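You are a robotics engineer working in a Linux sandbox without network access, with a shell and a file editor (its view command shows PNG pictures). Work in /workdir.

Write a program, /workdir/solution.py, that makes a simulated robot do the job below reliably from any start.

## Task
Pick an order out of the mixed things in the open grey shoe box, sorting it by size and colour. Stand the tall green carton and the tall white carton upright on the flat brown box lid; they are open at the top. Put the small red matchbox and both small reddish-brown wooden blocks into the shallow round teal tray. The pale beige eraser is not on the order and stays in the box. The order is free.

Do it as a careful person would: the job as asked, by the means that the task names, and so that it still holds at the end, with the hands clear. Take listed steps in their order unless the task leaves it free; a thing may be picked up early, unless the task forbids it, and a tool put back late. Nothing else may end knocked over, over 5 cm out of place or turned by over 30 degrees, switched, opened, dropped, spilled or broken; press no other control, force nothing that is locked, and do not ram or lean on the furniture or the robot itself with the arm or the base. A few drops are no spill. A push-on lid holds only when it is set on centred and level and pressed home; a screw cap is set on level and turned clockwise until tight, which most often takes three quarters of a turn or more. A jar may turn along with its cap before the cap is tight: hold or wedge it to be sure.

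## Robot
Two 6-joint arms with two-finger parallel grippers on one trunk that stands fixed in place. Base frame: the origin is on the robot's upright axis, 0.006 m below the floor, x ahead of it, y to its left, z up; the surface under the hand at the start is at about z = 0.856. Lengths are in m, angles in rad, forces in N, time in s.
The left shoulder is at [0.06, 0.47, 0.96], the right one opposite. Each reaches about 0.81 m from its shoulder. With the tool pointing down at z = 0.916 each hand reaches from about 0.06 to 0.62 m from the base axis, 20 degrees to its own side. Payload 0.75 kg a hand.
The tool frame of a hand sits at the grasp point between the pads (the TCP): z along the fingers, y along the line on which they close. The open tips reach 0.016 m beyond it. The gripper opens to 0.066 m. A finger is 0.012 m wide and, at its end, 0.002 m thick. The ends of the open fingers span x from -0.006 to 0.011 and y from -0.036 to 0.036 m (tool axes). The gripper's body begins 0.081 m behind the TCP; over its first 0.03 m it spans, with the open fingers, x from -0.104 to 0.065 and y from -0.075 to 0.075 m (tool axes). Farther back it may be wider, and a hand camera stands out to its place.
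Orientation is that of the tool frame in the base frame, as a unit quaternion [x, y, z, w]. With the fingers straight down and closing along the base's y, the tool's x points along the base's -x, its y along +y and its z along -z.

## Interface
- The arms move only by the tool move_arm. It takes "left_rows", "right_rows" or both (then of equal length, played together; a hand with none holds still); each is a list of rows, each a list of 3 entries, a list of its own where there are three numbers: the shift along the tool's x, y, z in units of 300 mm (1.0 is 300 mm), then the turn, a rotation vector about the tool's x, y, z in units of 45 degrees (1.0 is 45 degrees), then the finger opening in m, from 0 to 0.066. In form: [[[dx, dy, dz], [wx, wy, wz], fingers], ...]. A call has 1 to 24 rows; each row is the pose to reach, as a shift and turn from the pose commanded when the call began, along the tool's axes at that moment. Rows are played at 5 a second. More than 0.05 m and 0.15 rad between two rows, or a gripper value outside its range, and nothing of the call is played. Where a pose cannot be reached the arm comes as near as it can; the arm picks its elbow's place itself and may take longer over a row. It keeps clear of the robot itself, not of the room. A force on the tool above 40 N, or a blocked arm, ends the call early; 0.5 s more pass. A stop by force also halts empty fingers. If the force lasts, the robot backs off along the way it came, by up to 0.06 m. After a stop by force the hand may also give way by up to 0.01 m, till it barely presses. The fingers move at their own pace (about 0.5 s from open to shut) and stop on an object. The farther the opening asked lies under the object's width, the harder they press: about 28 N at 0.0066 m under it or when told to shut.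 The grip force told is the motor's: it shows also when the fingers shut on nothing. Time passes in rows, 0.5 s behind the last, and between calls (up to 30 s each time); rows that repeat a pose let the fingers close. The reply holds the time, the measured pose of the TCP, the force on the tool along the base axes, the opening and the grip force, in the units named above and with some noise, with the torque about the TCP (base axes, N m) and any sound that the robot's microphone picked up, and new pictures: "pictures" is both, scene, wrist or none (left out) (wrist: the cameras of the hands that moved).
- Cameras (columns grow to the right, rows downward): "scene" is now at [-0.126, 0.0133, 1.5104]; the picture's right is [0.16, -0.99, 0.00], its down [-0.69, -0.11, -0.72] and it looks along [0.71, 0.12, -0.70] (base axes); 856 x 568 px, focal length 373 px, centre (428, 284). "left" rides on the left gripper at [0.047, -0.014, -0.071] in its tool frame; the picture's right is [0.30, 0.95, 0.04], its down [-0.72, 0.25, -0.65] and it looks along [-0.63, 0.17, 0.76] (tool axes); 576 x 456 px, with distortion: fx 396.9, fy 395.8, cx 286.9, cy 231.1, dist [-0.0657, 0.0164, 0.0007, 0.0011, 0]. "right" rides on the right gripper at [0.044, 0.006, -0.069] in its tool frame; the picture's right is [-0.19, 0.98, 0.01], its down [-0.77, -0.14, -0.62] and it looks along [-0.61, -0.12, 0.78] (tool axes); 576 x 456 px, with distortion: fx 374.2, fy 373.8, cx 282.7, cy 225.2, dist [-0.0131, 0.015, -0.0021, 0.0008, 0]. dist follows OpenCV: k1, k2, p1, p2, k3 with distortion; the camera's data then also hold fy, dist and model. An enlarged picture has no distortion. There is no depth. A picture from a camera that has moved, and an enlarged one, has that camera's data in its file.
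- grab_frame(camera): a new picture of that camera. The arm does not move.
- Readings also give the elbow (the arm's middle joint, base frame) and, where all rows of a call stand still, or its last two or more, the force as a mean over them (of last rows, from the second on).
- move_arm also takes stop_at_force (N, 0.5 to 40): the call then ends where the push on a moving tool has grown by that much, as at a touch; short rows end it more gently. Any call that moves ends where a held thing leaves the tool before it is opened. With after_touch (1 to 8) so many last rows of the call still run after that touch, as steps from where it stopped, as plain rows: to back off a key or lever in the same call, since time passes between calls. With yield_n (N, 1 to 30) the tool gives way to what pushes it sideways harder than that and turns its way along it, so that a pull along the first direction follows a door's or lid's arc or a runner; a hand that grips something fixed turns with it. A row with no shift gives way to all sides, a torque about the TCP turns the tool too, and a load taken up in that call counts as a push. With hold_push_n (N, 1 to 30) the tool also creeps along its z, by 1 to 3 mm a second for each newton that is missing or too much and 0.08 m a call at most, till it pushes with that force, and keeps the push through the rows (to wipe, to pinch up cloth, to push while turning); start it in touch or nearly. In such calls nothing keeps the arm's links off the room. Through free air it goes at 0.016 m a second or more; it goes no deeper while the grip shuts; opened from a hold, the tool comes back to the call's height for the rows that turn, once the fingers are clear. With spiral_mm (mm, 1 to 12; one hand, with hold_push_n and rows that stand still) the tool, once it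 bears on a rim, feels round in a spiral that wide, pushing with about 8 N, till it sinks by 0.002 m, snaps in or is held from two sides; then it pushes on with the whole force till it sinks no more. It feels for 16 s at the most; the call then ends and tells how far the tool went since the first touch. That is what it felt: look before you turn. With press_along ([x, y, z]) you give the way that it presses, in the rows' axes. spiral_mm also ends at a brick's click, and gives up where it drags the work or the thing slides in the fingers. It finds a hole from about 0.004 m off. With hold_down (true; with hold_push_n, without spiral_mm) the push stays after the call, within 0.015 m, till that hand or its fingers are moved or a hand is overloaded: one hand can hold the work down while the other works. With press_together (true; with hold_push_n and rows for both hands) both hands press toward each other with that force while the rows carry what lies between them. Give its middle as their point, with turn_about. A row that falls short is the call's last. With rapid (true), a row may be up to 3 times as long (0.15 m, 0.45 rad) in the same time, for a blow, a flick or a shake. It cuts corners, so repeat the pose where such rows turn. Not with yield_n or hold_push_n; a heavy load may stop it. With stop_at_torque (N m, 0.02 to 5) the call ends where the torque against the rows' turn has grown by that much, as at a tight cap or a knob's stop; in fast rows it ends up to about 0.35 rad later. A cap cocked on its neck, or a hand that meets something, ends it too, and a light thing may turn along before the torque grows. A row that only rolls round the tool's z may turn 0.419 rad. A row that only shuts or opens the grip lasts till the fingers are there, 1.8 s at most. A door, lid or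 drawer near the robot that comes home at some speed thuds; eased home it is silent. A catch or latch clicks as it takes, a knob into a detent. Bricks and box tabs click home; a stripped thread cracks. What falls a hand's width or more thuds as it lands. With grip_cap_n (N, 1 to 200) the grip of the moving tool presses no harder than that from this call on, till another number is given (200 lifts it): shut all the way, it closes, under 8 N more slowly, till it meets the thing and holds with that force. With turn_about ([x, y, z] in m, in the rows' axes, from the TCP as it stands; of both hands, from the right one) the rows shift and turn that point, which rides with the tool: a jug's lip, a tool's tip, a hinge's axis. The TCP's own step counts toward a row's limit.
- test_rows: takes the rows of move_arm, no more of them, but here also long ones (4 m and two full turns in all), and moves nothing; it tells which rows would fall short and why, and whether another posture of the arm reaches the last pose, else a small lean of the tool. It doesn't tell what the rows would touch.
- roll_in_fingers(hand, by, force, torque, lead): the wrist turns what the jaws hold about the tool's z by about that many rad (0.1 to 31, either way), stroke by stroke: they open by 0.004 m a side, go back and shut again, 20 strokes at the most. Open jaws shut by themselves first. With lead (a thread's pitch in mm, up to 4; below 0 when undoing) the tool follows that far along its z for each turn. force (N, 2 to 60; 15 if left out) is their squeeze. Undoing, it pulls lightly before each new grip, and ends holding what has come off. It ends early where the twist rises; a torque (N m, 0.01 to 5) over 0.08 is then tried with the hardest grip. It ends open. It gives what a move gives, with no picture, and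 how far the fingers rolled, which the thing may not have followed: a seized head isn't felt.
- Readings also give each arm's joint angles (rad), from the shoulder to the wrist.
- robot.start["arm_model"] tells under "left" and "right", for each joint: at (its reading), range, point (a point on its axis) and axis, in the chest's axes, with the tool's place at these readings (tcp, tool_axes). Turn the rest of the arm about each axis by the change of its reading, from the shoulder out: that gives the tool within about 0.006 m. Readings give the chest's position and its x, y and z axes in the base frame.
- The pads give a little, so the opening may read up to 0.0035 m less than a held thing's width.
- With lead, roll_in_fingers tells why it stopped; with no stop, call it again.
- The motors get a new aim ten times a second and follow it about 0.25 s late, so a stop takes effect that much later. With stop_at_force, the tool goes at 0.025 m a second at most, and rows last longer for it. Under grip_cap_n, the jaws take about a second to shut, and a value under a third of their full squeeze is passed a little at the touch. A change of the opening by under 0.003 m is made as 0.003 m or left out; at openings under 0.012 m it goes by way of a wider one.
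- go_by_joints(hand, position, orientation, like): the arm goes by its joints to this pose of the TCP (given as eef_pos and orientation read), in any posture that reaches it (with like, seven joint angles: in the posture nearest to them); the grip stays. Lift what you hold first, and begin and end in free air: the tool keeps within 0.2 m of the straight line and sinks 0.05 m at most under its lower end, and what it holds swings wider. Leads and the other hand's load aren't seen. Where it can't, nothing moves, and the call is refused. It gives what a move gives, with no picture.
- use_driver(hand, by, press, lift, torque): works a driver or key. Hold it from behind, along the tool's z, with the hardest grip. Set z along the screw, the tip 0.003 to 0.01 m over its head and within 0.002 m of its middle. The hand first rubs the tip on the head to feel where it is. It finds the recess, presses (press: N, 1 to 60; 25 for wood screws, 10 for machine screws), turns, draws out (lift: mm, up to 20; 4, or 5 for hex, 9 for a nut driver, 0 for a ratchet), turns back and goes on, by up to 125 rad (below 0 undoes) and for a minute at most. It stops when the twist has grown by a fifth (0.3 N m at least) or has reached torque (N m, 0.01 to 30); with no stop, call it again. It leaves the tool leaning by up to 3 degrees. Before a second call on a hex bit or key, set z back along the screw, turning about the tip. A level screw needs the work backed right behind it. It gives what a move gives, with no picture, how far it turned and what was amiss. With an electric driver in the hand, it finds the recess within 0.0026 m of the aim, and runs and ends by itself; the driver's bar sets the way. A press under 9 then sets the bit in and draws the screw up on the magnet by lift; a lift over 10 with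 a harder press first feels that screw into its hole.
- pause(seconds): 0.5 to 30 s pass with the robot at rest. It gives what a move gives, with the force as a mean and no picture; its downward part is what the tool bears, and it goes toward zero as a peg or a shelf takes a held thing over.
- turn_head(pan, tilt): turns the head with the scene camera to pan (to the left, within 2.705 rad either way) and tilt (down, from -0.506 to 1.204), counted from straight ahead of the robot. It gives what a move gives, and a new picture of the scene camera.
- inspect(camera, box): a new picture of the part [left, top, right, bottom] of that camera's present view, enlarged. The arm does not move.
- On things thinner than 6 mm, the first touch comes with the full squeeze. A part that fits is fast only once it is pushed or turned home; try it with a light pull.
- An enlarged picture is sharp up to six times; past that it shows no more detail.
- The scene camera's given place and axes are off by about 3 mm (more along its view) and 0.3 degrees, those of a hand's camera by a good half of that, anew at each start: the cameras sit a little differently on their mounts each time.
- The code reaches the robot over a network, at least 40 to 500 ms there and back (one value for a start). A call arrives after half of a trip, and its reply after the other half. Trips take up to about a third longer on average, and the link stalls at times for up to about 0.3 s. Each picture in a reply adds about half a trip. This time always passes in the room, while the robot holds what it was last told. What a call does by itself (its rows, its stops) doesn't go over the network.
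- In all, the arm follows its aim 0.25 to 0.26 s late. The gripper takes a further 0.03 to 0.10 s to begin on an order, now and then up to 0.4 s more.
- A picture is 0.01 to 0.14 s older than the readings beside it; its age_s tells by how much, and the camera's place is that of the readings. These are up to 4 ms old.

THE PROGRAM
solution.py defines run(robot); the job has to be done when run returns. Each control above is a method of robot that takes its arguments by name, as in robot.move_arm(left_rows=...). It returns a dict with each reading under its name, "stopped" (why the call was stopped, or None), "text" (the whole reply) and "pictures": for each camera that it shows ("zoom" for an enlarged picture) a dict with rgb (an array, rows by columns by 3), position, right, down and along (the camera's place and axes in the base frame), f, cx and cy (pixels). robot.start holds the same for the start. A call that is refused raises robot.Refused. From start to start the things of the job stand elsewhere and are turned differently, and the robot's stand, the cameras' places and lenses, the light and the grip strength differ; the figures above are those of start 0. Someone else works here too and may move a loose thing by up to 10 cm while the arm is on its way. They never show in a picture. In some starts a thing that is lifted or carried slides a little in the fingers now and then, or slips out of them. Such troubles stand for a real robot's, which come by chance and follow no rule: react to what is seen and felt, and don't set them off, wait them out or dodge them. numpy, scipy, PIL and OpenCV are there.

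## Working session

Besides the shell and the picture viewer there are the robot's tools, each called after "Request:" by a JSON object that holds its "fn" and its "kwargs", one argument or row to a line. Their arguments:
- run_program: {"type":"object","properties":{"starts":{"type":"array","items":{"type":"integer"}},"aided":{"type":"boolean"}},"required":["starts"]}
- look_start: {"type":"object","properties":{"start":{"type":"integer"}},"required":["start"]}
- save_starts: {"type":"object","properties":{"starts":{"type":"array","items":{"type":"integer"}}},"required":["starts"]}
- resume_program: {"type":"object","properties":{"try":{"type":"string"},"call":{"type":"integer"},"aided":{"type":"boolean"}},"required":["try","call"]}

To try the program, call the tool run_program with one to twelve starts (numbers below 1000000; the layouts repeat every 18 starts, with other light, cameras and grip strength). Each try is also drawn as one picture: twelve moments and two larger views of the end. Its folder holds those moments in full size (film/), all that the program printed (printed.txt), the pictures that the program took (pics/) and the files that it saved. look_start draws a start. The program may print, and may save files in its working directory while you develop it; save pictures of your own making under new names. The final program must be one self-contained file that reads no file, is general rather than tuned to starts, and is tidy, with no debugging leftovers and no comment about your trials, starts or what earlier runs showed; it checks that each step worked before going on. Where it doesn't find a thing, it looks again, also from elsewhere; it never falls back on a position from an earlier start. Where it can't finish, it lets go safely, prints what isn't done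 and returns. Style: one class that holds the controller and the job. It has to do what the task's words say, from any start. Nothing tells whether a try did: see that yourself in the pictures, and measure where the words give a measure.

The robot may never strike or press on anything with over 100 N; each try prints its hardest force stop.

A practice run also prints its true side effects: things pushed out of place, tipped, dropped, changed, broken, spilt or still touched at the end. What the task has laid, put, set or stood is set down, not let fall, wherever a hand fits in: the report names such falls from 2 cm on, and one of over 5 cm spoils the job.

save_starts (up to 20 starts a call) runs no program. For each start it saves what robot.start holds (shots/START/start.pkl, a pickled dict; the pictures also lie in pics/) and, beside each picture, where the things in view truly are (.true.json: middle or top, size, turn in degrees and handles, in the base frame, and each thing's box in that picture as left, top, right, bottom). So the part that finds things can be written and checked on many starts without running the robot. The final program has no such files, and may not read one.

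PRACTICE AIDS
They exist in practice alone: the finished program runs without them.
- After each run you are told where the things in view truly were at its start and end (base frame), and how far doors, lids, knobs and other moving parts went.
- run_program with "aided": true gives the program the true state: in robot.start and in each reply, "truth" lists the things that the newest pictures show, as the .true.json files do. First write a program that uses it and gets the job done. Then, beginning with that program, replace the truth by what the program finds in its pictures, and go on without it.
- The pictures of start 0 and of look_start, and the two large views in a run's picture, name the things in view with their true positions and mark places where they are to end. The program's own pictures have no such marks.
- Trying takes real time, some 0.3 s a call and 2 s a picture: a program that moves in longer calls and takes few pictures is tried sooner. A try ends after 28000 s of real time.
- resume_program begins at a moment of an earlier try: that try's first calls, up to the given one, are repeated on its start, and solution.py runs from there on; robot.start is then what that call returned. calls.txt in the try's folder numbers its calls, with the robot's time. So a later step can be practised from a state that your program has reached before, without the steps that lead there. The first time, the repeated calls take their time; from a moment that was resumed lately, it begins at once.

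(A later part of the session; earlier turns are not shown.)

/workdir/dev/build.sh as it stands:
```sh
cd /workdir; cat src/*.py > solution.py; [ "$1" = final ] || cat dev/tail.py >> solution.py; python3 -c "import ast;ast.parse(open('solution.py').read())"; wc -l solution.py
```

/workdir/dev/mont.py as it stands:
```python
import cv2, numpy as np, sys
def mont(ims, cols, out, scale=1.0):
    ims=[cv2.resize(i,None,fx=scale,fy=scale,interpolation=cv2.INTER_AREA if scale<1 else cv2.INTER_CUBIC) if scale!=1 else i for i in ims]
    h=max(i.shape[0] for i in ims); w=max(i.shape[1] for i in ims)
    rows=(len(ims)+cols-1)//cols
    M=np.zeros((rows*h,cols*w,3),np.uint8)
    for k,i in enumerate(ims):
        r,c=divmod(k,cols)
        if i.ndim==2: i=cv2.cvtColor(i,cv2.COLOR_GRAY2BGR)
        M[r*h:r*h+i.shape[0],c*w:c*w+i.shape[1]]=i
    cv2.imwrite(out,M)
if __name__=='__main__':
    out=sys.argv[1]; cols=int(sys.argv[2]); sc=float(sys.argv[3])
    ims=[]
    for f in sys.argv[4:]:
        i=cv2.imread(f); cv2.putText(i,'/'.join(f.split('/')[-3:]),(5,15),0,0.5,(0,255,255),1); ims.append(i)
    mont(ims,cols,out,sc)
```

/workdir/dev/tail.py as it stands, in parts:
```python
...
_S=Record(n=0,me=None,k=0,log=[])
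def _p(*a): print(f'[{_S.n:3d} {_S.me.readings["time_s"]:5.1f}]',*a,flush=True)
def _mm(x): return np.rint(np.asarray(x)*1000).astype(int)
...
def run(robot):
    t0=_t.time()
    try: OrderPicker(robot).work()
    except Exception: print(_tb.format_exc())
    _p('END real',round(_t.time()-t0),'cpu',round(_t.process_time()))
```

```bash
cd /workdir && cat src/a_geom.py src/b_things.py src/c_vision.py
```

```text
"""Picks an order out of a shoe box: two cartons onto the lid, three small things into the tray.

Things are found by fitting their outlines to the edges in the pictures. The shoe box serves as
the landmark by which each hand camera corrects the pose that its arm reports. Grasps are chosen
from a grid of candidates by reach and by the room that is left around the hand.
"""
import itertools
from types import SimpleNamespace as Record

import cv2
import numpy as np
from scipy.spatial.transform import Rotation

# ---------------------------------------------------------------- the arms

SIDE = {"left": -1, "right": 1}
SHOULDER = {hand: np.array([0.06, -0.47 * side, 0.96]) for hand, side in SIDE.items()}
UPPER_ARM, ELBOW_CRANK, FOREARM, WRIST_TO_TCP = 0.30585, 0.19595, 0.3, 0.19974
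TOOL_IN_LINK = np.array([[0.0, 0, 1], [0, 1, 0], [-1, 0, 0]])
DOWN = np.diag([-1.0, 1, -1])
UP = np.array([0.0, 0, 1])
OPEN = 0.066


def turn(axes, *angles):
    """Rotation matrices for turns about the moving axes; the angles may be arrays."""
    angles = np.stack(np.broadcast_arrays(*angles), -1)
    flat = Rotation.from_euler(axes, angles.reshape(-1, len(axes))).as_matrix()
    return flat.reshape(angles.shape[:-1] + (3, 3))


def spin(vectors):
    """Rotation matrices for rotation vectors."""
    return Rotation.from_rotvec(vectors.reshape(-1, 3)).as_matrix().reshape(vectors.shape + (3,))


def spin_vector(matrix):
    return Rotation.from_matrix(matrix).as_rotvec()


def norm(vectors):
    return np.linalg.norm(vectors, axis=-1)


def unit(vectors):
    return vectors / np.maximum(norm(vectors), 1e-9)[..., None]


def carry(points, position, axes):
    """Points of a frame in the base frame, for one pose of that frame or for many."""
    return points @ np.swapaxes(axes, -1, -2) + np.asarray(position)[..., None, :]


def forward(hand, joints):
    """Position and axes of the tool for one set of joint angles or many."""
    side = SIDE[hand]
    waist, shoulder, elbow, roll, pitch, twist = np.moveaxis(joints, -1, 0)
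    upper_arm = turn("ZY", side * waist, shoulder + ELBOW_CRANK)
    forearm = turn("ZYX", side * waist, shoulder + elbow - np.pi / 2, side * roll)
    link = forearm @ turn("YX", pitch, side * twist)
    tcp = UPPER_ARM * upper_arm[..., 2] + FOREARM * forearm[..., 0] + WRIST_TO_TCP * link[..., 0]
    return SHOULDER[hand] + tcp, link @ TOOL_IN_LINK


def inverse(hand, position, axes):
    """Joint angles for one tool pose or many; beyond its reach the arm comes out straight."""
    side = SIDE[hand]
    wrist = position - WRIST_TO_TCP * axes[..., 2] - SHOULDER[hand]
    heading = np.arctan2(wrist[..., 1], wrist[..., 0])
    cosine = (norm(wrist) ** 2 - UPPER_ARM ** 2 - FOREARM ** 2) / (2 * UPPER_ARM * FOREARM)
    bend = np.arccos(np.clip(cosine, -1, 1))
    lean = (np.arctan2(norm(wrist[..., :2]), wrist[..., 2])
            - np.arctan2(FOREARM * np.sin(bend), UPPER_ARM + FOREARM * np.cos(bend)))
    rest = np.swapaxes(turn("ZY", heading, lean + bend - np.pi / 2), -1, -2) @ axes @ TOOL_IN_LINK.T
    return np.stack([side * heading, lean - ELBOW_CRANK, bend + ELBOW_CRANK,
                     side * np.arctan2(rest[..., 1, 0], -rest[..., 2, 0]),
                     np.arccos(np.clip(rest[..., 0, 0], -1, 1)),
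                     side * np.arctan2(rest[..., 0, 1], rest[..., 0, 2])], -1)

def error_slopes(hand, joints):
    """Shift and turn of the tool for an error in each joint's zero and in the place of the arm."""
    positions, axes = forward(hand, joints + np.r_[np.zeros((1, 6)), 1e-4 * np.eye(6)])
    steps = np.c_[positions[1:] - positions[0], spin_vector(axes[1:] @ axes[0].T)]
    return np.c_[steps.T / 1e-4, np.eye(6, 3)]


# ---------------------------------------------------------------- the things

HOLDERS = ("box", "lid", "tray")
CARTONS = ("green carton", "white carton")
SMALL = ("matchbox", "block")
WALL, FLOOR = 0.003, 0.004
USUAL_SIZE = {
    "box": (0.2205, 0.3205, 0.12), "lid": (0.209, 0.309, 0.0355), "tray": (0.208, 0.208, 0.021),
    "green carton": (0.121, 0.056, 0.191), "white carton": (0.115, 0.0482, 0.17),
    "matchbox": (0.053, 0.03, 0.014), "block": (0.05, 0.03, 0.02), "eraser": (0.055, 0.028, 0.02)}
# A carton bulges between its corners, and above its shoulder the flaps lean in toward the mouth.
CARTON_SHOULDER = (0.985, 0.937, 0.86)
CARTON_MOUTH = {"green carton": (0.92, 0.805, 1.015), "white carton": (0.88, 0.71, 1.012)}


def new_thing(name, position, yaw=0.0, size=None):
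    """A thing with the middle of its foot at `position`."""
    return Record(name=name, position=np.array(position, float), axes=turn("Z", yaw),
                  size=np.array(USUAL_SIZE[name] if size is None else size, float), match=0.0)


def changed(record, **fields):
    return Record(**{**vars(record), **fields})


def yaw_of(thing):
    return np.arctan2(thing.axes[..., 1, 0], thing.axes[..., 0, 0])


def top_of(thing):
    return thing.position[2] + thing.size[2]


def within(thing, points):
    """Points in a thing's own frame."""
    return (points - thing.position) @ thing.axes


def grid(*ranges):
    return np.array(list(itertools.product(*ranges)), float)


def ring(along, across, height):
    return np.array([[along, across, 2 * height], [-along, across, 2 * height],
                     [-along, -across, 2 * height], [along, -across, 2 * height]]) / 2


def points_of(thing, shares):
    """Points that are given as shares of a thing's size, in the base frame."""
    return carry(shares * thing.size, thing.position, thing.axes)


def corners(thing):
    return points_of(thing, np.r_[ring(1, 1, 0), ring(1, 1, 1)])


def margin(holder, points):
    """How far points lie inside the outline of the box, the lid or the tray, seen from above."""
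    local = within(holder, points)[..., :2]
    if holder.name == "tray":
        return holder.size[0] / 2 - norm(local)
    return (holder.size[:2] / 2 - abs(local)).min(-1)


def solids(*things):
    """The cuboids that make up things, each as middle, axes and half size."""
    cuboids = []
    for thing in things:
        length, width, height = thing.size
        parts = [([0, 0, height / 2], thing.size)]
        if thing.name == "box":
            parts = [([way * (length - WALL) / 2, 0, height / 2], [WALL, width, height]) for way in (1, -1)]
            parts += [([0, way * (width - WALL) / 2, height / 2], [length, WALL, height]) for way in (1, -1)]
        elif thing.name == "tray":
            parts = []
        elif thing.name in CARTONS:
            parts = [([0, 0, 0.46 * height], thing.size * [1, 1, 0.92]),
                     ([0, 0, height / 2], thing.size * CARTON_MOUTH[thing.name])]
        cuboids += [(thing.position + thing.axes @ at, thing.axes, np.array(size) / 2) for at, size in parts]
    return cuboids


def gaps(points, cuboids):
    """Distance of each point from the nearest of the cuboids; below zero inside one."""
    result = np.ones(points.shape[:-1])
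    for middle, axes, half in cuboids:
        x, y, z = np.moveaxis(abs((points - middle) @ axes) - half, -1, 0)
        outside = np.sqrt(np.maximum(x, 0) ** 2 + np.maximum(y, 0) ** 2 + np.maximum(z, 0) ** 2)
        result = np.minimum(result, outside + np.minimum(np.maximum(x, np.maximum(y, z)), 0))
    return result


def hidden(eye, points, cuboids):
    """Which points have one of the cuboids between them and the eye."""
    result = np.zeros(len(points), bool)
    reach = 1 - 0.004 / norm(points - eye)
    for middle, axes, half in cuboids:
        start, run = (eye - middle) @ axes, (points - eye) @ axes + 1e-12
        near, far = np.sort([(-half + 0.0005 - start) / run, (half - 0.0005 - start) / run], axis=0)
        result |= np.maximum(near.max(-1), 0) < np.minimum(far.min(-1), reach)
    return result


def facing(thing, eye):
    """Which of the four sides of a thing are turned toward the eye."""
    x, y, _ = within(thing, eye) / thing.size
    return np.array([y, -x, -y, x]) > 0.5


def outline(thing, eye, count):
    """About `count` strokes along the edges that a thing shows: point pairs, as shares of its size."""
    size, seen = thing.size, facing(thing, eye)
    foot, shoulder, top, lines = ring(1, 1, 0), ring(1, 1, 1), ring(1, 1, 1), []
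    if thing.name == "tray":
        angles = np.linspace(0, 2 * np.pi, count + 1)
        rim = np.c_[np.cos(angles) / 2, np.sin(angles) / 2, np.ones(count + 1)]
        rim[(rim * (within(thing, eye) / size - rim))[:, :2].sum(-1) > 0, 2] = 0.2
        lines = list(zip(rim, rim[1:]))
    else:
        if thing.name == "box":
            top -= np.sign(top) * WALL / size * np.c_[seen[[3, 1, 1, 3]], seen[[0, 0, 2, 2]], [0] * 4]
            floor = ring(*(1 - 2 * WALL / size[:2]), FLOOR / size[2])
            lines += list(zip(floor, floor + 0.95 * UP)) + list(zip(floor, np.roll(floor, 1, axis=0)))
        elif thing.name in CARTONS:
            shoulder, top = ring(*CARTON_SHOULDER), ring(*CARTON_MOUTH[thing.name])
            foot = shoulder * [1, 1, 0]
        for side in range(4):
            lines.append((top[side], top[side - 3]))
            if seen[side]:
                lines.append((foot[side], foot[side - 3]))
            if seen[side] or seen[side - 1]:
                lines.append((foot[side], shoulder[side]))
    lengths = np.array([norm((end - start) * size) for start, end in lines])
    strokes = []
    for (start, end), number in zip(lines, np.maximum(1, np.rint(count * lengths / lengths.sum()))):
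        shares = (np.arange(number)[:, None] + [0.5, 0.55]) / number
        strokes.append(start + (0.05 + 0.9 * shares.reshape(-1, 1)) * (end - start))
    return np.concatenate(strokes)


def patches(thing, eye):
    """Points at which a thing shows its own colour, as shares of its size."""
    steps = np.linspace(-0.4, 0.4, 5)
    if thing.name != "box" and thing.name not in CARTONS:
        return grid(steps, steps, [1]) * ([0.8, 0.8, 0.2] if thing.name == "tray" else 1)
    foot = ring(1, 1, 0) if thing.name == "box" else ring(0.97, 0.92, 0)
    heights = (0.3, 0.6, 0.85) if thing.name == "box" else (0.82, 0.87, 0.92)
    return np.array([foot[side] + (0.5 + step) * (foot[side - 3] - foot[side]) + height * UP
                     for side in np.flatnonzero(facing(thing, eye))
                     for step, height in grid(steps, heights)]).reshape(-1, 3)



# ---------------------------------------------------------------- pictures

EDGE_BINS = 16


def make_view(picture):
    """A picture without distortion, as brightness and two hues, with maps of its edges."""
    rgb, f = picture["rgb"], picture["f"]
    centre = np.array([picture["cx"], picture["cy"]]) - 0.5
    if picture.get("dist") is not None:
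        lens = np.array([[f, 0, centre[0]], [0, picture.get("fy", f), centre[1]], [0, 0, 1]])
        ideal = np.array([[f, 0, centre[0]], [0, f, centre[1]], [0, 0, 1]])
        maps = cv2.initUndistortRectifyMap(lens, np.array(picture["dist"], float), None, ideal,
                                           rgb.shape[1::-1], cv2.CV_32FC1)
        rgb = cv2.remap(rgb, *maps, cv2.INTER_LINEAR, borderMode=cv2.BORDER_REPLICATE)
    red, green, blue = cv2.split(np.log(cv2.GaussianBlur(rgb.astype(np.float32), (0, 0), 1.5) + 8))
    lab = cv2.cvtColor(cv2.GaussianBlur(rgb.astype(np.float32) / 255, (0, 0), 0.9), cv2.COLOR_RGB2Lab)
    lab *= np.float32([1, 1.5, 1.5]) / (cv2.blur(lab[..., 0], (15, 15)) + 30)[..., None]
    axes = Rotation.from_matrix(np.c_[picture["right"], picture["down"], picture["along"]])
    usable = np.zeros(rgb.shape[:2], np.uint8)
    usable[4:-4, 4:-4] = 1
    return Record(rgb=rgb, lab=lab, colour=np.dstack([(red + green + blue) / 3, red - green, green - blue]),
                  f=f, centre=centre, eye=np.array(picture["position"], float), axes=axes.as_matrix(),
                  usable=usable, edge_gap=edge_gaps(lab), masks={})


def edge_gaps(lab):
    """For each direction, how far each pixel is from the nearest edge that runs that way."""
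    dx, dy = (cv2.Sobel(lab, cv2.CV_32F, a, 1 - a) / 8 for a in (1, 0))
    xx, yy, xy = (dx * dx).sum(-1), (dy * dy).sum(-1), (dx * dy).sum(-1)
    across = np.arctan2(2 * xy, xx - yy) / 2
    strength = 1e4 * np.sqrt(np.hypot(2 * xy, xx - yy))
    least = max(70.0, 2.5 * float(np.percentile(strength, 30)))
    edges = cv2.Canny((strength * np.cos(across)).astype(np.int16),
                      (strength * np.sin(across)).astype(np.int16), least, 2 * least, L2gradient=True)
    bins = (across / np.pi + 0.5) * EDGE_BINS
    gaps = []
    for index in range(EDGE_BINS):
        alike = abs((bins - index + EDGE_BINS / 2) % EDGE_BINS - EDGE_BINS / 2) < 1.3
        gaps.append(cv2.distanceTransform(np.uint8(~(alike & (edges > 0))), cv2.DIST_L2, 3))
    return np.minimum(gaps, 200)


def project(view, points, eye=None, axes=None):
    """Pixels of points, for the view's own camera pose or for other poses of that camera."""
    eye, axes = (view.eye, view.axes) if eye is None else (eye, axes)
    local = (points - eye[..., None, :]) @ axes
    return local[..., :2] / np.maximum(local[..., 2:], 1e-3) * view.f + view.centre


def unproject(view, pixels, height):
    """Where the rays through these pixels reach a height."""
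    rays = np.c_[(np.atleast_2d(pixels) - view.centre) / view.f, np.ones(np.size(pixels) // 2)]
    rays = rays @ view.axes.T
    return view.eye + rays * (height - view.eye[2]) / np.minimum(rays[:, 2:], -1e-3)


def cells(view, pixels):
    """Row and column indices of pixels, held inside the picture."""
    rows, columns = view.usable.shape
    return (np.clip(pixels[..., 1] + 0.5, 0, rows - 1).astype(int),
            np.clip(pixels[..., 0] + 0.5, 0, columns - 1).astype(int))


def shows(view, points):
    """Which points lie in the usable part of a picture."""
    return view.usable[cells(view, project(view, points))] > 0


def silhouette(view, points, grown=0):
    """Mask of the convex outline of those points that lie before the camera, grown by some pixels."""
    mask = np.zeros_like(view.usable)
    points = points[(points - view.eye) @ view.axes[:, 2] > 0.004]
    if len(points):
        hull = cv2.convexHull(np.int32(np.rint(project(view, points))))
        cv2.fillConvexPoly(mask, hull, 1)
        cv2.polylines(mask, [hull], True, 1, 1 + 2 * grown)
    return mask > 0


def edge_score(view, strokes, tolerance):
    """Share of the strokes (pairs of pixels along a model's edges) that lie on like edges."""
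    start, run = strokes[..., 0::2, :], strokes[..., 1::2, :] - strokes[..., 0::2, :]
    bins = np.rint(np.arctan2(run[..., 1], run[..., 0]) / np.pi * EDGE_BINS).astype(int) % EDGE_BINS
    at = cells(view, start)
    match = 1 / (1 + (view.edge_gap[(bins,) + at] / tolerance) ** 2)
    return np.where(view.usable[at], match, 0.3).sum(-1) / max(match.shape[-1], 10)


def stroke_slopes(draw, guess):
    """Pixels and normals of the strokes, and how each parameter shifts them along the normals."""
    strokes = draw(guess + np.r_[np.zeros((1, len(guess))), 1e-3 * np.eye(len(guess))])
    start, run = strokes[:, 0::2], strokes[0, 1::2] - strokes[0, 0::2]
    normals = unit(run[:, ::-1] * [1, -1])
    return start[0], normals, ((start[1:] - start[0]) * normals).sum(-1).T / 1e-3


def nearest_edges(view, pixels, normals, radius):
    """Offset along each normal to the best edge within the radius, and how clear that edge is."""
    offsets = np.arange(-radius - 1.5, radius + 1.6, 0.5)
    across = pixels[:, None] + offsets[:, None] * normals[:, None]
    profile = sum(cv2.remap(view.lab, np.float32(across + step * normals[:, None, ::-1] * [1, -1]), None,
                            cv2.INTER_LINEAR, borderMode=cv2.BORDER_REPLICATE) for step in (-2, 0, 2))
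    slope = norm(profile[:, 4:] - profile[:, :-4]) / 6
    before, middle, after, offsets = slope[:, :-2], slope[:, 1:-1], slope[:, 2:], offsets[3:-3]
    peaks = middle * ((middle >= before) & (middle > after))
    best = np.arange(len(pixels)), (peaks / (1 + (offsets / radius) ** 2)).argmax(1)
    shift = 0.25 * (after - before)[best] / np.maximum((2 * middle - before - after)[best], 1e-6)
    clear = np.clip(peaks[best] / 0.02, 0, 1) ** 2 * view.usable[cells(view, pixels)]
    return offsets[best[1]] + np.clip(shift, -0.5, 0.5), clear


def polish(sketches, guess):
    """Pulls the strokes onto the nearest edges; gives the parameters and their covariance."""
    for radius in (4, 3, 3, 2, 2):
        parts = []
        for view, draw in sketches:
            pixels, normals, slopes = stroke_slopes(draw, guess)
            parts.append((slopes, *nearest_edges(view, pixels, normals, radius)))
        slopes, offsets, clear = (np.concatenate(column) for column in zip(*parts))
        step = np.zeros(len(guess))
        for _ in range(3):
            weights = 0.25 * clear / (1 + ((offsets - slopes @ step) / (0.4 * radius)) ** 2)
            covariance = np.linalg.inv(slopes.T @ (slopes * weights[:, None]) + np.eye(len(guess)))
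            step = covariance @ (slopes.T @ (weights * offsets) - guess)
        guess = guess + step
    return guess, covariance


def fit(sketches, tries):
    """The best values of six parameters, each scaled to be about -1 to 1 beforehand.

    Each sketch is a view and a function that draws the strokes in it for rows of parameters.
    """
    def score(rows, tolerance):
        edges = [edge_score(view, draw(rows), tolerance) for view, draw in sketches]
        return np.mean(edges, axis=0) - 0.004 * (rows ** 2).sum(-1)

    random = np.random.default_rng(0)
    slopes = np.concatenate([stroke_slopes(draw, np.zeros(6))[2] for _, draw in sketches])
    metric = slopes.T @ slopes / len(slopes)
    rows = np.r_[np.zeros((1, 6)), random.normal(size=(tries, 6))]
    scale = np.clip(np.sqrt(np.trace(metric)) / 3, 3, 24)
    while True:
        ranked = rows[np.argsort(-score(rows, max(0.6 * scale, 1.5)))[:400]]
        kept = []
        while len(ranked) and len(kept) < 16:
            kept.append(ranked[0])
            apart = ranked - ranked[0]
            ranked = ranked[((apart @ metric) * apart).sum(-1) > scale ** 2]
        if scale < 2:
            break
        spread = np.linalg.cholesky(np.linalg.inv(4 * np.eye(6) + 3 * metric / scale ** 2))
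        around = np.repeat(kept, 70, axis=0)
        rows = np.r_[kept, around + random.normal(size=around.shape) @ spread.T]
        scale *= 0.72
    polished = [polish(sketches, row) for row in kept[:5]]
    return polished[score(np.array([row for row, _ in polished]), 1.5).argmax()]
```

```bash
cd /workdir && cat src/d_find.py; ls runs/009_start15; cat dev/lib.py
```

```text
# ---------------------------------------------------------------- finding things

# The least and the most brightness, redness and yellowness of each thing, as logarithms.
COLOURS = {
    "box": ((4.3, -0.2, -0.25), (6, 0.15, 0.2)), "lid": ((3.8, 0.2, 0.15), (5.3, 0.56, 0.55)),
    "tray": ((3.3, -3, -0.3), (6, -0.5, 0.35)), "green carton": ((3, -3, 0.36), (6, -0.15, 3)),
    "white carton": ((4.7, -0.15, -0.2), (6, 0.12, 0.22))}
SMALL_DOUBT = (0.001, 0.04, 0.02)


def coloured(view, name):
    """Mask of the pixels that have the colour of a thing."""
    if name not in view.masks:
        low, high = COLOURS[name]
        view.masks[name] = ((view.colour > low) & (view.colour < high)).all(-1)
    return view.masks[name]


def in_sight(view, thing, shares, others, group=1):
    """Those of a thing's points, or groups of points, that no thing hides."""
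    cuboids = solids(*others) + (solids(thing) if thing.name == "box" else [])
    return shares[np.repeat(~hidden(view.eye, points_of(thing, shares[::group]), cuboids), group)]


def strokes_of(view, thing, others, count):
    return in_sight(view, thing, outline(thing, view.eye, count), others, 2)


def likeness(view, thing, strokes, spots, tolerance):
    """How well a picture bears out one pose of a thing or many, from 0 to 1, by edges and colour."""
    at = cells(view, project(view, points_of(thing, spots)))
    colour = (np.where(view.usable[at], coloured(view, thing.name)[at], 0.5).sum(-1) + 0.5) / (len(spots) + 1)
    distance = np.median(norm(thing.position + thing.size[2] * UP - view.eye))
    edges = edge_score(view, project(view, points_of(thing, strokes)), max(1.5, tolerance * view.f / distance))
    return (2 * edges + colour) / 3


def match_of(view, thing, others):
    spots = in_sight(view, thing, patches(thing, view.eye), others)
    return likeness(view, thing, strokes_of(view, thing, others, 120), spots, 0.0013)


def refine(views, thing, others, doubt=(0.001, 0.003, 0.003)):
    """A thing fitted to some pictures; in doubt are also its level, its scale and its height."""
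    step = min(0.008, thing.size.max() / 16)
    ray = thing.position + thing.size[2] * UP - views[0].eye

    def varied(rows):
        x, y, yaw, rise, scale, stretch = np.moveaxis(rows * [step, step, 0.08, *doubt], -1, 0)[..., None]
        slide = (rise + (scale + stretch) * thing.size[2]) * ray / ray[2] * [1, 1, 0]
        return changed(thing, position=thing.position + np.concatenate([x, y, rise], -1) + slide,
                       axes=turn("Z", yaw_of(thing) + yaw[..., 0]),
                       size=thing.size * (1 + scale + stretch * UP)[..., None, :])

    def sketch(view, strokes):
        return view, lambda rows: project(view, points_of(varied(rows), strokes))

    outlines = [strokes_of(view, thing, others, 150 if thing.size.max() > 0.1 else 50) for view in views]
    sketches = [sketch(view, strokes) for view, strokes in zip(views, outlines) if len(strokes) > 20]
    if not sketches:
        return changed(thing, match=0.0)
    result = varied(fit(sketches, 800)[0])
    result.size = result.size[0]
    result.match = match_of(views[0], result, others) * has_room(result, others)
    return result


def has_room(thing, others):
    """Whether a thing, in one pose or many, stands clear of the others."""
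    spine = np.c_[[-0.25, 0, 0.25], np.zeros(3), np.full(3, 0.5)]
    return gaps(points_of(thing, spine), solids(*others)).min(-1) > 0.35 * thing.size.min()


def search(view, thing, places, others, count):
    """The likeliest poses of a thing that stands on one of the places, turned any way."""
    places = places[shows(view, places + thing.size[2] * UP)]
    if not len(places):
        return []
    step = thing.size[:2].max() / 16
    walls = [other for other in others if other.name == "box" and thing.name in CARTONS]
    poses = []
    for yaw in [0] if thing.name == "tray" else np.arange(-0.5, 0.5, 1 / 24) * np.pi:
        trials = changed(thing, position=places, axes=turn("Z", yaw))
        model = changed(trials, position=places.mean(0))
        scores = likeness(view, trials, strokes_of(view, model, walls, 60), patches(model, view.eye), 0.6 * step)
        poses.append(np.c_[places, np.full(len(places), yaw), scores][has_room(trials, others)])
    poses, found = np.concatenate(poses), []
    while len(poses) and len(found) < count:
        best = poses[poses[:, 4].argmax()]
        found.append(changed(thing, position=best[:3], axes=turn("Z", best[3])))
        poses = poses[(norm(poses[:, :2] - best[:2]) > 3 * step) | (abs(np.sin(poses[:, 3] - best[3])) > 0.4)]
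    return found


def places_around(middle, reach, thing):
    """A level grid of places within reach (along x and y) of the middle, fine enough for a thing."""
    step = thing.size[:2].max() / 16
    return middle + grid(*[np.arange(-span, span, step) for span in reach], [0])


def best_of(things):
    return max(things, key=lambda thing: thing.match)


def find(view, thing, places, others, **doubt):
    """The best fit of a thing on one of the places; its match tells whether it is there."""
    guesses = search(view, thing, places, others, 3)
    return best_of([changed(thing, match=0.0)] + [refine([view], guess, others, **doubt) for guess in guesses])


def mark_small(view, ground):
    """Sets the colours of the small things apart from that of the ground on which they lie."""
    usual = np.median(view.colour[cells(view, project(view, ground))], axis=0)
    light, red, yellow = np.moveaxis(view.colour - usual, -1, 0)
    reddish = (red - 0.3 * np.minimum(yellow, 0) > 0.085) & (view.colour[..., 1] > 0.1)
    view.masks.update(dict.fromkeys(SMALL, reddish), eraser=(red < -0.03) & (light > 0.1))


def sorted_by_colour(view, thing, others):
    """A small thing refitted as the matchbox if its top has two colours, and otherwise as a block."""
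    steps = np.linspace(-0.36, 0.36, 9)
    _, red, yellow = view.colour[cells(view, project(view, points_of(thing, grid(steps, steps / 2, [1]))))].T
    name = "matchbox" if np.ptp(np.percentile(red - yellow, [8, 92])) > 0.22 else "block"
    if name == thing.name or thing.size[2] > thing.size[1]:
        return thing
    height = USUAL_SIZE[name][2]
    top = unproject(view, project(view, points_of(thing, UP[None])), thing.position[2] + height)[0]
    other = new_thing(name, top - height * UP, yaw_of(thing))
    return changed(refine([view], other, others, SMALL_DOUBT), match=thing.match)


def find_small(view, places, others, names=SMALL, most=3):
    """The small things that lie on these places, on whichever face."""
    tops = places + 0.017 * UP
    open_to_view = shows(view, tops) & ~hidden(view.eye, tops, solids(*others))
    places, tops, found = places[open_to_view], tops[open_to_view], []
    if len(places) < 30:
        return found
    mark_small(view, places)
    width = max(1, int(0.008 * view.f / np.median(norm(tops - view.eye))))
    core = cv2.erode(np.uint8(coloured(view, names[0])), np.ones((width, width), np.uint8)) > 0
    while len(found) < most:
        spots, best = places[core[cells(view, project(view, tops))]], None
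        for face in ([0, 1, 2], [0, 2, 1], [1, 2, 0]):
            shapes = [new_thing(name, places[0], size=np.array(USUAL_SIZE[name])[face]) for name in names]
            fitted = best_of(find(view, shape, spots, others + found, doubt=SMALL_DOUBT) for shape in shapes)
            if best is None or fitted.match > max(best.match + 0.08, 0.72):
                best = fitted
            if best.match > 0.72:
                break
        if best.match < 0.6:
            break
        core &= ~silhouette(view, corners(best), width // 2)
        found.append(sorted_by_colour(view, best, others + found) if best.name in SMALL else best)
    return found


def align(view, pivot, covariance, landmarks, others):
    """Shifts a hand's camera, and turns it about the pivot, until the landmarks fit its picture.

    Gives the view so moved, that shift and turn, their covariance, and how well the edges fit.
    """
    strokes = np.concatenate([
        points_of(thing, strokes_of(view, thing, [other for other in landmarks + others if other is not thing],
                                    int(500 * thing.size[:2].mean()))) for thing in landmarks])
    strokes = strokes[np.repeat((abs(project(view, strokes[::2]) - view.centre) < view.centre + 20).all(-1), 2)]
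    if shows(view, strokes[::2]).sum() < 15:
        return view, np.zeros(6), covariance, 0.0
    spread = np.linalg.cholesky(covariance)

    def camera(rows):
        steps = rows @ spread.T
        turns = spin(steps[..., 3:])
        return pivot + steps[..., :3] + turns @ (view.eye - pivot), turns @ view.axes

    values, rest = fit([(view, lambda rows: project(view, strokes, *camera(rows)))], 3000)
    moved = changed(view, **dict(zip(("eye", "axes"), camera(values))))
    strokes = strokes[np.repeat(shows(moved, strokes[::2]), 2)]
    return moved, spread @ values, spread @ rest @ spread.T, edge_score(moved, project(moved, strokes), 1.5)


calls.txt
film
film.png
pics
printed.txt
solution.py
v015_cal0.jpg
v015_cal1.jpg
v017_again.jpg
v027_around.jpg
v038_around.jpg
v042_again.jpg
v052_around.jpg
v065_around.jpg
v066_tray.jpg
v070_cal0.jpg
v070_cal1.jpg
v072_box.jpg
v074_again.jpg
v084_around.jpg
v094_around.jpg
v095_tray.jpg
v098_box.jpg
v101_again.jpg
v112_around.jpg
v122_around.jpg
v123_tray.jpg
v126_box.jpg
v130_again.jpg
v141_around.jpg
v152_around.jpg
v153_tray.jpg
import sys,glob,pickle,json,time; sys.path.insert(0,'/workdir/dev')
for _f in sorted(glob.glob('/workdir/src/*.py')): exec(compile(open(_f).read(),_f,'exec'))
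from mont import mont
from plan0 import things as true_things
np.set_printoptions(precision=1,suppress=True,linewidth=220)
NM={'pasta box':'green carton','fragrant rice box':'white carton','shoe box':'box','box lid':'lid','matchbox':'matchbox','cedar block':'block','suede eraser':'eraser','teal lid':'tray'}
def conv(o):
    n=NM.get(o['name'])
    if n is None: return None
    if n=='tray': return new_thing(n,np.array(o['top'])-[0,0,.004],0)
    p=[*o['centre'][:2],o['foot_top_z'][0]]; y=np.radians(o.get('yaw',0))
    if n=='box': return new_thing(n,p,y+np.pi/2)
    if n=='lid': return new_thing(n,p,y+np.pi/2)
    return new_thing(n,p,y,o['size'])
def truth(s): return [t for t in map(conv,true_things(s)) if t]+([new_thing('matchbox',[.286,-.209,.858],np.radians(-92),[.05,.028,.013])] if s%18==17 else [])
def named(T,n): return [t for t in T if t.name==n][0]
def dots(im,st,col=(255,0,255)):
    for a in st[0::2]:
        if abs(a).max()<3000: cv2.circle(im,(int(a[0]*16),int(a[1]*16)),16,col,-1,cv2.LINE_AA,4)
def bgr(v):
    im=v.rgb[...,::-1].copy(); im[v.usable==0]=im[v.usable==0]//2+np.uint8([60,0,0]); return im
def label(im,t): cv2.putText(im,t,(5,20),0,.6,(0,255,255),2); return im
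def mask_fingers(v,p,R,g):
    for s in (1,-1): v.usable[silhouette(v,carry(finger_points(g)*[1,s,1],p,R),8)]=0
def err(a,t):
    dy=(np.degrees(yaw_of(a)-yaw_of(t))+90)%180-90
    return f"{a.name[:5]:5s} {a.match:.2f} d{np.round((a.position-t.position)*1000).astype(int)} {dy:4.0f} s{np.round((a.size-t.size)*1000).astype(int)}"
def show(im,v,ts,col=(255,0,255)):
    for t in ts: dots(im,project(v,points_of(t,strokes_of(v,t,[o for o in ts if o is not t],150 if t.size.max()>.1 else 50))),col)
    return im
```

View /workdir/runs/009_start15/film.png

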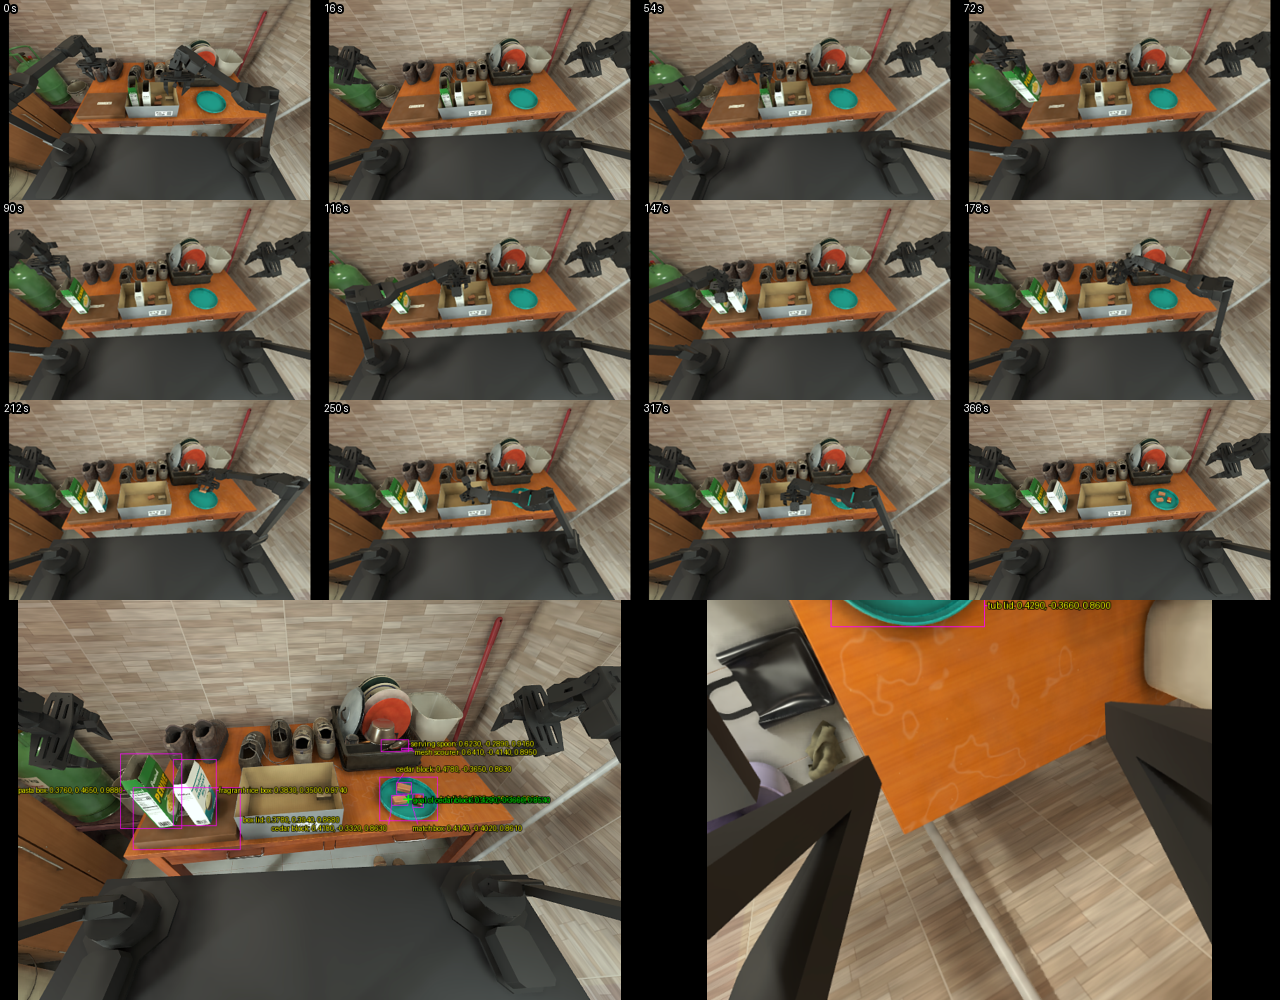

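```bash
cd /workdir && head -c 9000 runs/009_start15/printed.txt
python3 - <<'E'
import re
s=open('/workdir/dev/tail.py').read()
s=s.replace('''def _p(*a): print(f'[{_S.n:3d} {_S.me.readings["time_s"]:5.1f}]',*a,flush=True)''','''import builtins as _b
def _p(*a):
    with open('log.txt','a') as f: _b.print(f'[{_S.n:3d} {_S.me.readings["time_s"]:5.1f}]',*a,file=f)
def print(*a,**k):
    _b.print(f'[{_S.n}]',*a,flush=True); _p('PRINT',*a)''')
s=s.replace("    _p('END real'","    print('END real'")
open('/workdir/dev/tail.py','w').write(s)
E
bash dev/build.sh
```

```text
[ 10  16.5] survey box[402  64 853] y3 s[220 320 120] m0.79
[ 10  16.5] survey lid[377 409 853] y3 s[209 308  35] m0.77
[ 10  16.5] survey tray[ 436 -356  853] y-0 s[208 208  21] m0.85
[ 10  16.5] survey green carton[408 185 857] y10 s[121  56 199] m0.86
[ 10  16.5] survey white carton[408 102 857] y5 s[117  49 173] m0.86
[ 13  26.4]   align [ -6   1  18 -47 -11 -11] 0.67
[ 15  30.6]   align [  1   2 -11  11  24 -20] 0.71
[ 15  30.6] calibrated left [-20  -9  -3  69  -6 -33  -2   4  -1]
[ 15  30.6] measured green carton[407 184 857] y10 s[119  55 204] m0.84
[ 15  30.6] measured white carton[398 100 857] y5 s[117  49 180] m0.84
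[ 15  30.6] PLAN 0.1 left green carton g0.1 w55/66 [ 0  0 -6] off[  2   0 162] back[-10   0  94] -> lid[374 466 888] tw0
[ 17  49.8]   align [-1 -2  1  5  4  0] 0.64
[ 17  49.8] again green carton[406 182 858] y10 s[119  55 204] m0.60 shift [ 0 -2  0]
[ 18  52.2]   l [ 401  179 1093] lag [ 1 -1 -5] F [ 14 -14  10] w 66 sag [ 0 22  7  3 -1  2]
[ 19  54.0]   l [ 402  180 1078] lag [ 0 -1 -4] F [ 16 -17   8] w 66 sag 
[ 20  56.2]   l [ 405  181 1050] lag [ 0 -1 -1] F [ 14 -14   7] w 66 sag 
[ 21  58.4]   l [ 408  182 1021] lag [0 0 1] F [-2  1  0] w 66 sag 
[ 22  60.5]   fingers left 0 0.0525 19.1
[ 23  62.7]   l [ 407  183 1046] lag [-1  1 -4] F [-12  12 -13] w 52 sag [-1 23 15  4 -3 -2]
[ 24  65.7]   l [ 396  194 1166] lag [ 4 -2 -7] F [  4  -2 -12] w 52 sag [-2 42  6  2  5 -2]
[ 25  67.3]   l [ 392  195 1175] lag [-1  0  2] F [ 20 -19  12] w 52 sag [-1 44 -3  1 12 -2]
[ 26  72.1]   l [ 373  467 1168] lag [-3  1  1] F [12 -1  0] w 52 sag [-1 28 12  0  0 -4]
[ 27  72.1] around False 0.87 0.83 0.87 0.84 0.78
[ 28  75.3]   l [ 376  466 1075] lag [0 0 1] F [16  0  1] w 52 sag [-2 27  9  0  1  2]
[ 29  77.1]   l [ 375  466 1063] lag [0 0 1] F [16  0  0] w 52 sag 
[ 30  78.9]   l [ 375  466 1057] lag [0 0 1] F [14  0  1] w 52 sag 
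[ 31  80.7]   l [ 376  466 1052] lag [ 1 -1  1] F [16 -1  4] w 52 sag 
[ 32  82.5]   l [ 377  466 1051] lag [1 0 7] F [13 -2 11] w 52 sag 
[ 33  84.2]   l [ 376  466 1051] lag [ 1  0 12] F [ 9 -1 19] w 52 sag 
[ 35  87.2]   fingers left 0.066 0.0655 0.1
[ 36  90.2]   l [ 367  463 1143] lag [ 0  0 -1] F [-11   2 -10] w 66 sag [ 2 12  7 -1  1  1]
[ 38  94.2] around True box[402  64 853] y3 s[220 320 120] m0.86 lid[377 409 853] y3 s[209 308  35] m0.80 tray[ 436 -356  853] y-0 s[208 208  21] m0.87 green carton[379 471 888] y12 s[119  55 204] m0.77 white carton[398 100 857] y5 s[117  49 180] m0.79
[ 38  94.2] PLAN 0.1 left white carton g0.0 w49/66 [180   0  18] off[ -6   0 137] back[ 0  0 95] -> lid[380 353 888] tw0
[ 42 109.8]   align [ 0 -1 -2  5  4 -5] 0.69
[ 42 109.8] again white carton[400  98 857] y5 s[117  49 180] m0.79 shift [ 2 -2  0]
[ 43 112.4]   l [ 394   96 1071] lag [-1 -2 -2] F [ 1 -4  7] w 66 sag [ 3 14 11 -3 -5  1]
[ 44 114.2]   l [ 395   96 1055] lag [ 1 -1 -3] F [ 10 -16   6] w 66 sag 
[ 45 116.4]   l [ 395   96 1021] lag [ 1 -1 -4] F [ 10 -17   5] w 66 sag 
[ 46 118.6]   l [395  98 991] lag [ 1  0 -2] F [ 5 -7  4] w 66 sag 
[ 47 120.4]   fingers left 0 0.0489 21.6
[ 48 122.6]   l [ 394   98 1014] lag [ -1   1 -10] F [ -3   7 -13] w 49 sag [ 1 26 14  2  0  3]
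[ 49 124.2]   l [ 394   97 1016] lag [ 0  0 -8] F [ -1   1 -14] w 49 sag [ 0 39 13  7  5  0]
[ 50 127.0]   l [ 385  107 1140] lag [ 1 -2 -7] F [  3  -4 -14] w 49 sag [ 1 48 15  4  4 -2]
[ 51 131.1]   l [ 373  353 1149] lag [-2  1  8] F [15 -8  3] w 49 sag [ 2 34 12  2  0 -1]
[ 52 131.1] around False 0.85 0.76 0.87 0.69 0.79
[ 53 135.1]   l [ 374  354 1051] lag [0 2 3] F [ 8 -4  0] w 49 sag [-1 28 11  2  2 -3]
[ 54 136.9]   l [ 374  353 1040] lag [-1  0  3] F [-2  0  2] w 49 sag 
[ 55 138.7]   l [ 373  353 1034] lag [-1  0  3] F [-1  0  1] w 49 sag 
[ 56 140.4]   l [ 375  352 1029] lag [ 0 -1  4] F [-2  0  1] w 49 sag 
[ 57 142.2]   l [ 375  352 1023] lag [0 0 5] F [-1  0  2] w 49 sag 
[ 58 144.0]   l [ 376  353 1021] lag [2 1 8] F [ 2 -3 10] w 49 sag 
[ 60 147.0]   fingers left 0.066 0.0659 0.1
[ 61 149.9]   l [ 376  352 1115] lag [ 0  0 -1] F [-9  4 -9] w 66 sag [-1 11  8  3 -1 -2]
[ 65 162.5] around False 0.83 0.79 0.88 0.78 0.87
[ 66 162.5] tray:
[ 68 169.7]   align [-5 -3  2  8 34 11] 0.68
[ 70 173.9]   align [ 1 -1  2  9 -3  7] 0.79
[ 70 173.9] calibrated right [ -8  -7  -2  45  21 -11   1  -1   1]
[ 72 177.8]   align [2 1 1 2 3 0] 0.65
[ 72 177.8] box: block[403  30 857] y-84 s[50 30 20] m0.94 block[460  26 857] y-68 s[51 30 20] m0.85 matchbox[351  21 857] y-87 s[49 28 13] m0.79 eraser[455 -52 857] y-87 s[55 28 20] m0.78
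[ 72 177.8] PLAN 0.5 right block g0.4 w50/66 [ 90   5 -16] off[ 1  0 21] back[ 4  0 51] -> tray[ 478 -356  857] tw-30
[ 74 187.1]   align [0 0 0 0 0 0] 0.00
[ 74 187.1] again block[398  33 857] y-83 s[49 30 20] m0.80 shift [-5  3  0]
[ 75 189.7]   r [399  29 922] lag [0 1 2] F [ -7 -14   0] w 66 sag [ 0 19  7  0  4 -1]
[ 76 191.3]   r [400  32 915] lag [2 3 4] F [1 1 5] w 66 sag [ 0 18  1  1 -4 -1]
[ 77 193.3]   r [398  30 893] lag [-1  0 -1] F [ -7 -13   1] w 66 sag 
[ 78 195.3]   r [397  29 877] lag [-1 -3  0] F [-12 -23   2] w 66 sag 
[ 79 197.7]   fingers right 0 0.0514 9.6
[ 80 199.9]   r [396  29 895] lag [ -2  -2 -14] F [15 27  0] w 51 sag [ 1 35  3  1  1 -2]
[ 81 201.4]   r [396  30 904] lag [-2 -1 -5] F [12 20 -2] w 51 sag [ 2 38  7  2  3 -3]
[ 82 203.8]   r [ 396   27 1035] lag [ 0 -1  3] F [ 8 16  2] w 51 sag [ 2 34  6  2  4 -3]
[ 83 208.4]   r [ 477 -356 1031] lag [0 1 5] F [17  7  6] w 51 sag [ 4 25  6  1  1  3]
[ 84 208.4] around False 0.84 0.79 0.88 0.77 0.86
[ 85 211.7]   r [ 479 -360  913] lag [ 1 -3  6] F [3 0 6] w 51 sag [ 0 14  6 -2  2 -1]
[ 86 213.7]   r [ 478 -358  890] lag [ 1 -1  1] F [4 1 6] w 51 sag 
[ 87 215.5]   r [ 478 -358  883] lag [1 0 0] F [ 1 -1  5] w 51 sag 
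[ 88 217.2]   r [ 479 -357  880] lag [2 0 3] F [ 4  2 11] w 51 sag 
[ 89 219.0]   r [ 481 -357  879] lag [3 0 8] F [ 3  1 20] w 51 sag 
[ 91 222.0]   fingers right 0.066 0.0657 0.1
[ 92 224.2]   r [ 478 -361  925] lag [-2  0 -7] F [ -3   0 -11] w 66 sag [-1 22  7  7  5 -6]
[ 94 227.8] around False 0.85 0.78 0.90 0.77 0.87
[ 95 227.8] tray: block[ 478 -360  856] y65 s[51 30 20] m0.87
[ 98 237.4]   align [ 1  0 -1  0  7 -7] 0.61
[ 98 237.4] box: matchbox[349  28 857] y-86 s[49 28 13] m0.85 block[459  32 857] y-68 s[50 30 20] m0.84 eraser[453 -46 857] y-86 s[54 28 20] m0.84
[ 98 237.4] PLAN 1.6 right block g1.3 w50/66 [ 90 -10 -40] off[-2 -4 23] back[ -9 -18  48] -> tray[ 416 -328  856] tw-15
[101 248.1]   align [ 5 -1 -2  0  6 -6] 0.83
[101 248.1] again block[456  32 857] y-68 s[48 29 19] m0.81 shift [-3  0  0]
[102 250.3]   r [434  33 916] lag [ 0  0 -5] F [3 6 2] w 66 sag [ 0 23 10  4 -4 -1]
[103 251.9]   r [437  32 914] lag [-1 -1  1] F [-3 -4  5] w 66 sag [ 0 18 14  8 -3 -4]
[104 253.9]   r [444  32 897] lag [0 0 0] F [-3 -3  4] w 66 sag 
[105 255.9]   r [451  31 879] lag [-1 -1 -2] F [-11 -20   2] w 66 sag 
[106 258.1]   fingers right 0 0.0525 9.7
[107 260.3]   r [452  30 898] lag [  1  -2 -12] F [-2 -4 -9] w 52 sag [-1 35 11  5  1 -2]
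[108 261.9]   r [452  31 909] lag [ 0  0 -2] F [-2 -4 -9] w 52 sag [ 0 40  6  2  7 -1]
[109 264.2]   r [ 450   29 1033] lag [1 0 1] F [ 3  6 -5] w 52 sag [-1 41  2  4  9 -2]
[110 268.6]   r [ 410 -325 1038] lag [-2  2  9] F [10 10  3] w 52 sag [ 4 22  2  2  4 -1]
[111 270.2]   r [ 411 -328 1037] lag [-2 -1  8] F [4 5 5] w 52 sag [ 3  0  7  0 -3  1]
[112 270.2] around False 0.86 0.79 0.82 0.75 0.86
[113 273.7]   r [ 413 -329  907] lag [ 1 -3 -3] F [2 2 7] w 52 sag [ 0  9  5 -1  3  4]
[114 276.1]   r [ 413 -327  890] lag [ 1  0 -2] F [2 2 6] w 52 sag 
[115 277.9]   r [ 412 -326  884] lag [ 0  0 -1] F [2 2 6] w 52 sag 
[116 279.6]   r [ 413 -327  880] lag [1 0 0] F [3 1 7] w 52 sag 
[117 281.9]   r [ 416 -326  880] lag [3 1 6] F [-1  1 10] w 52 sag 
[119 284.9]   fingers right 0.066 0.0659 0.1
[120 287.3]   r [ 394 -319  925] lag [-2  0 -3] F [  1  -2 -10] w 66 sag [ 0 15  7  7  1 -2]
[122 292.1] around False 0.84 0.76 0.84 0.75 0.87
[123 292.1] tray: block[ 477 -359  856] y66 s[50 30 20] m0.88 block[ 418 -326  856] y-83 s[51 30 20] m0.85
[126 301.9]   align [-1  1  2 -1  8  1] 0.68
[126 301.9] box: matchbox[350  28 857] y-87 s[49 28 13] m0.84 eraser[454 -46 857] y-86 s[53 27 19] m0.87
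[126 301.9] PLAN 2.7 right matchbox g1.8 w49/66 [-90  -5   8] off[ 1 -4 19] back[ 4  0 46] -> tray[ 416 -401  856] tw-120
[130 318.2]   align [0 0 0 0 0 0] 0.00
[130 318.2] again matchbox[350  26 857] y-87 s[49 28 13] m0.92 shift [ 0 -2  0]
[131 320.3]   r [347  22 914] lag [1 0 0] F [2 6 6] w 66 sag [-2 18  7  0  0 -4]
[132 321.9]   r [347  22 906] lag [1 0 0] F [1 2 4] w 66 sag [-3 20  4  2  1 -6]
[133 323.7]   r [346  24 892] lag [0 0 1] F [4 6 6] w 66 sag 
[134 325.4]   r [347  25 875] lag [ 1  0 -1] F [ 6 10  7] w 66 sag 
[135 327.8]   fingers right 0 0.0489 9.9
[136 330.0]   r [345  24 893] lag [ -1  -1 -12] F [ -2  -4 -10] w 49 sag [-1 36  6 -2  1 -3]
[137 331.6]   r [345  25 905] lag [-1  0 -1] F [-3 -4 -9] w 49 sag [ 1 40  2 -2  7  1]
[138 334.0]   r [ 343   22 1031] lag [-2  0  2] F [1380 solution.py
```

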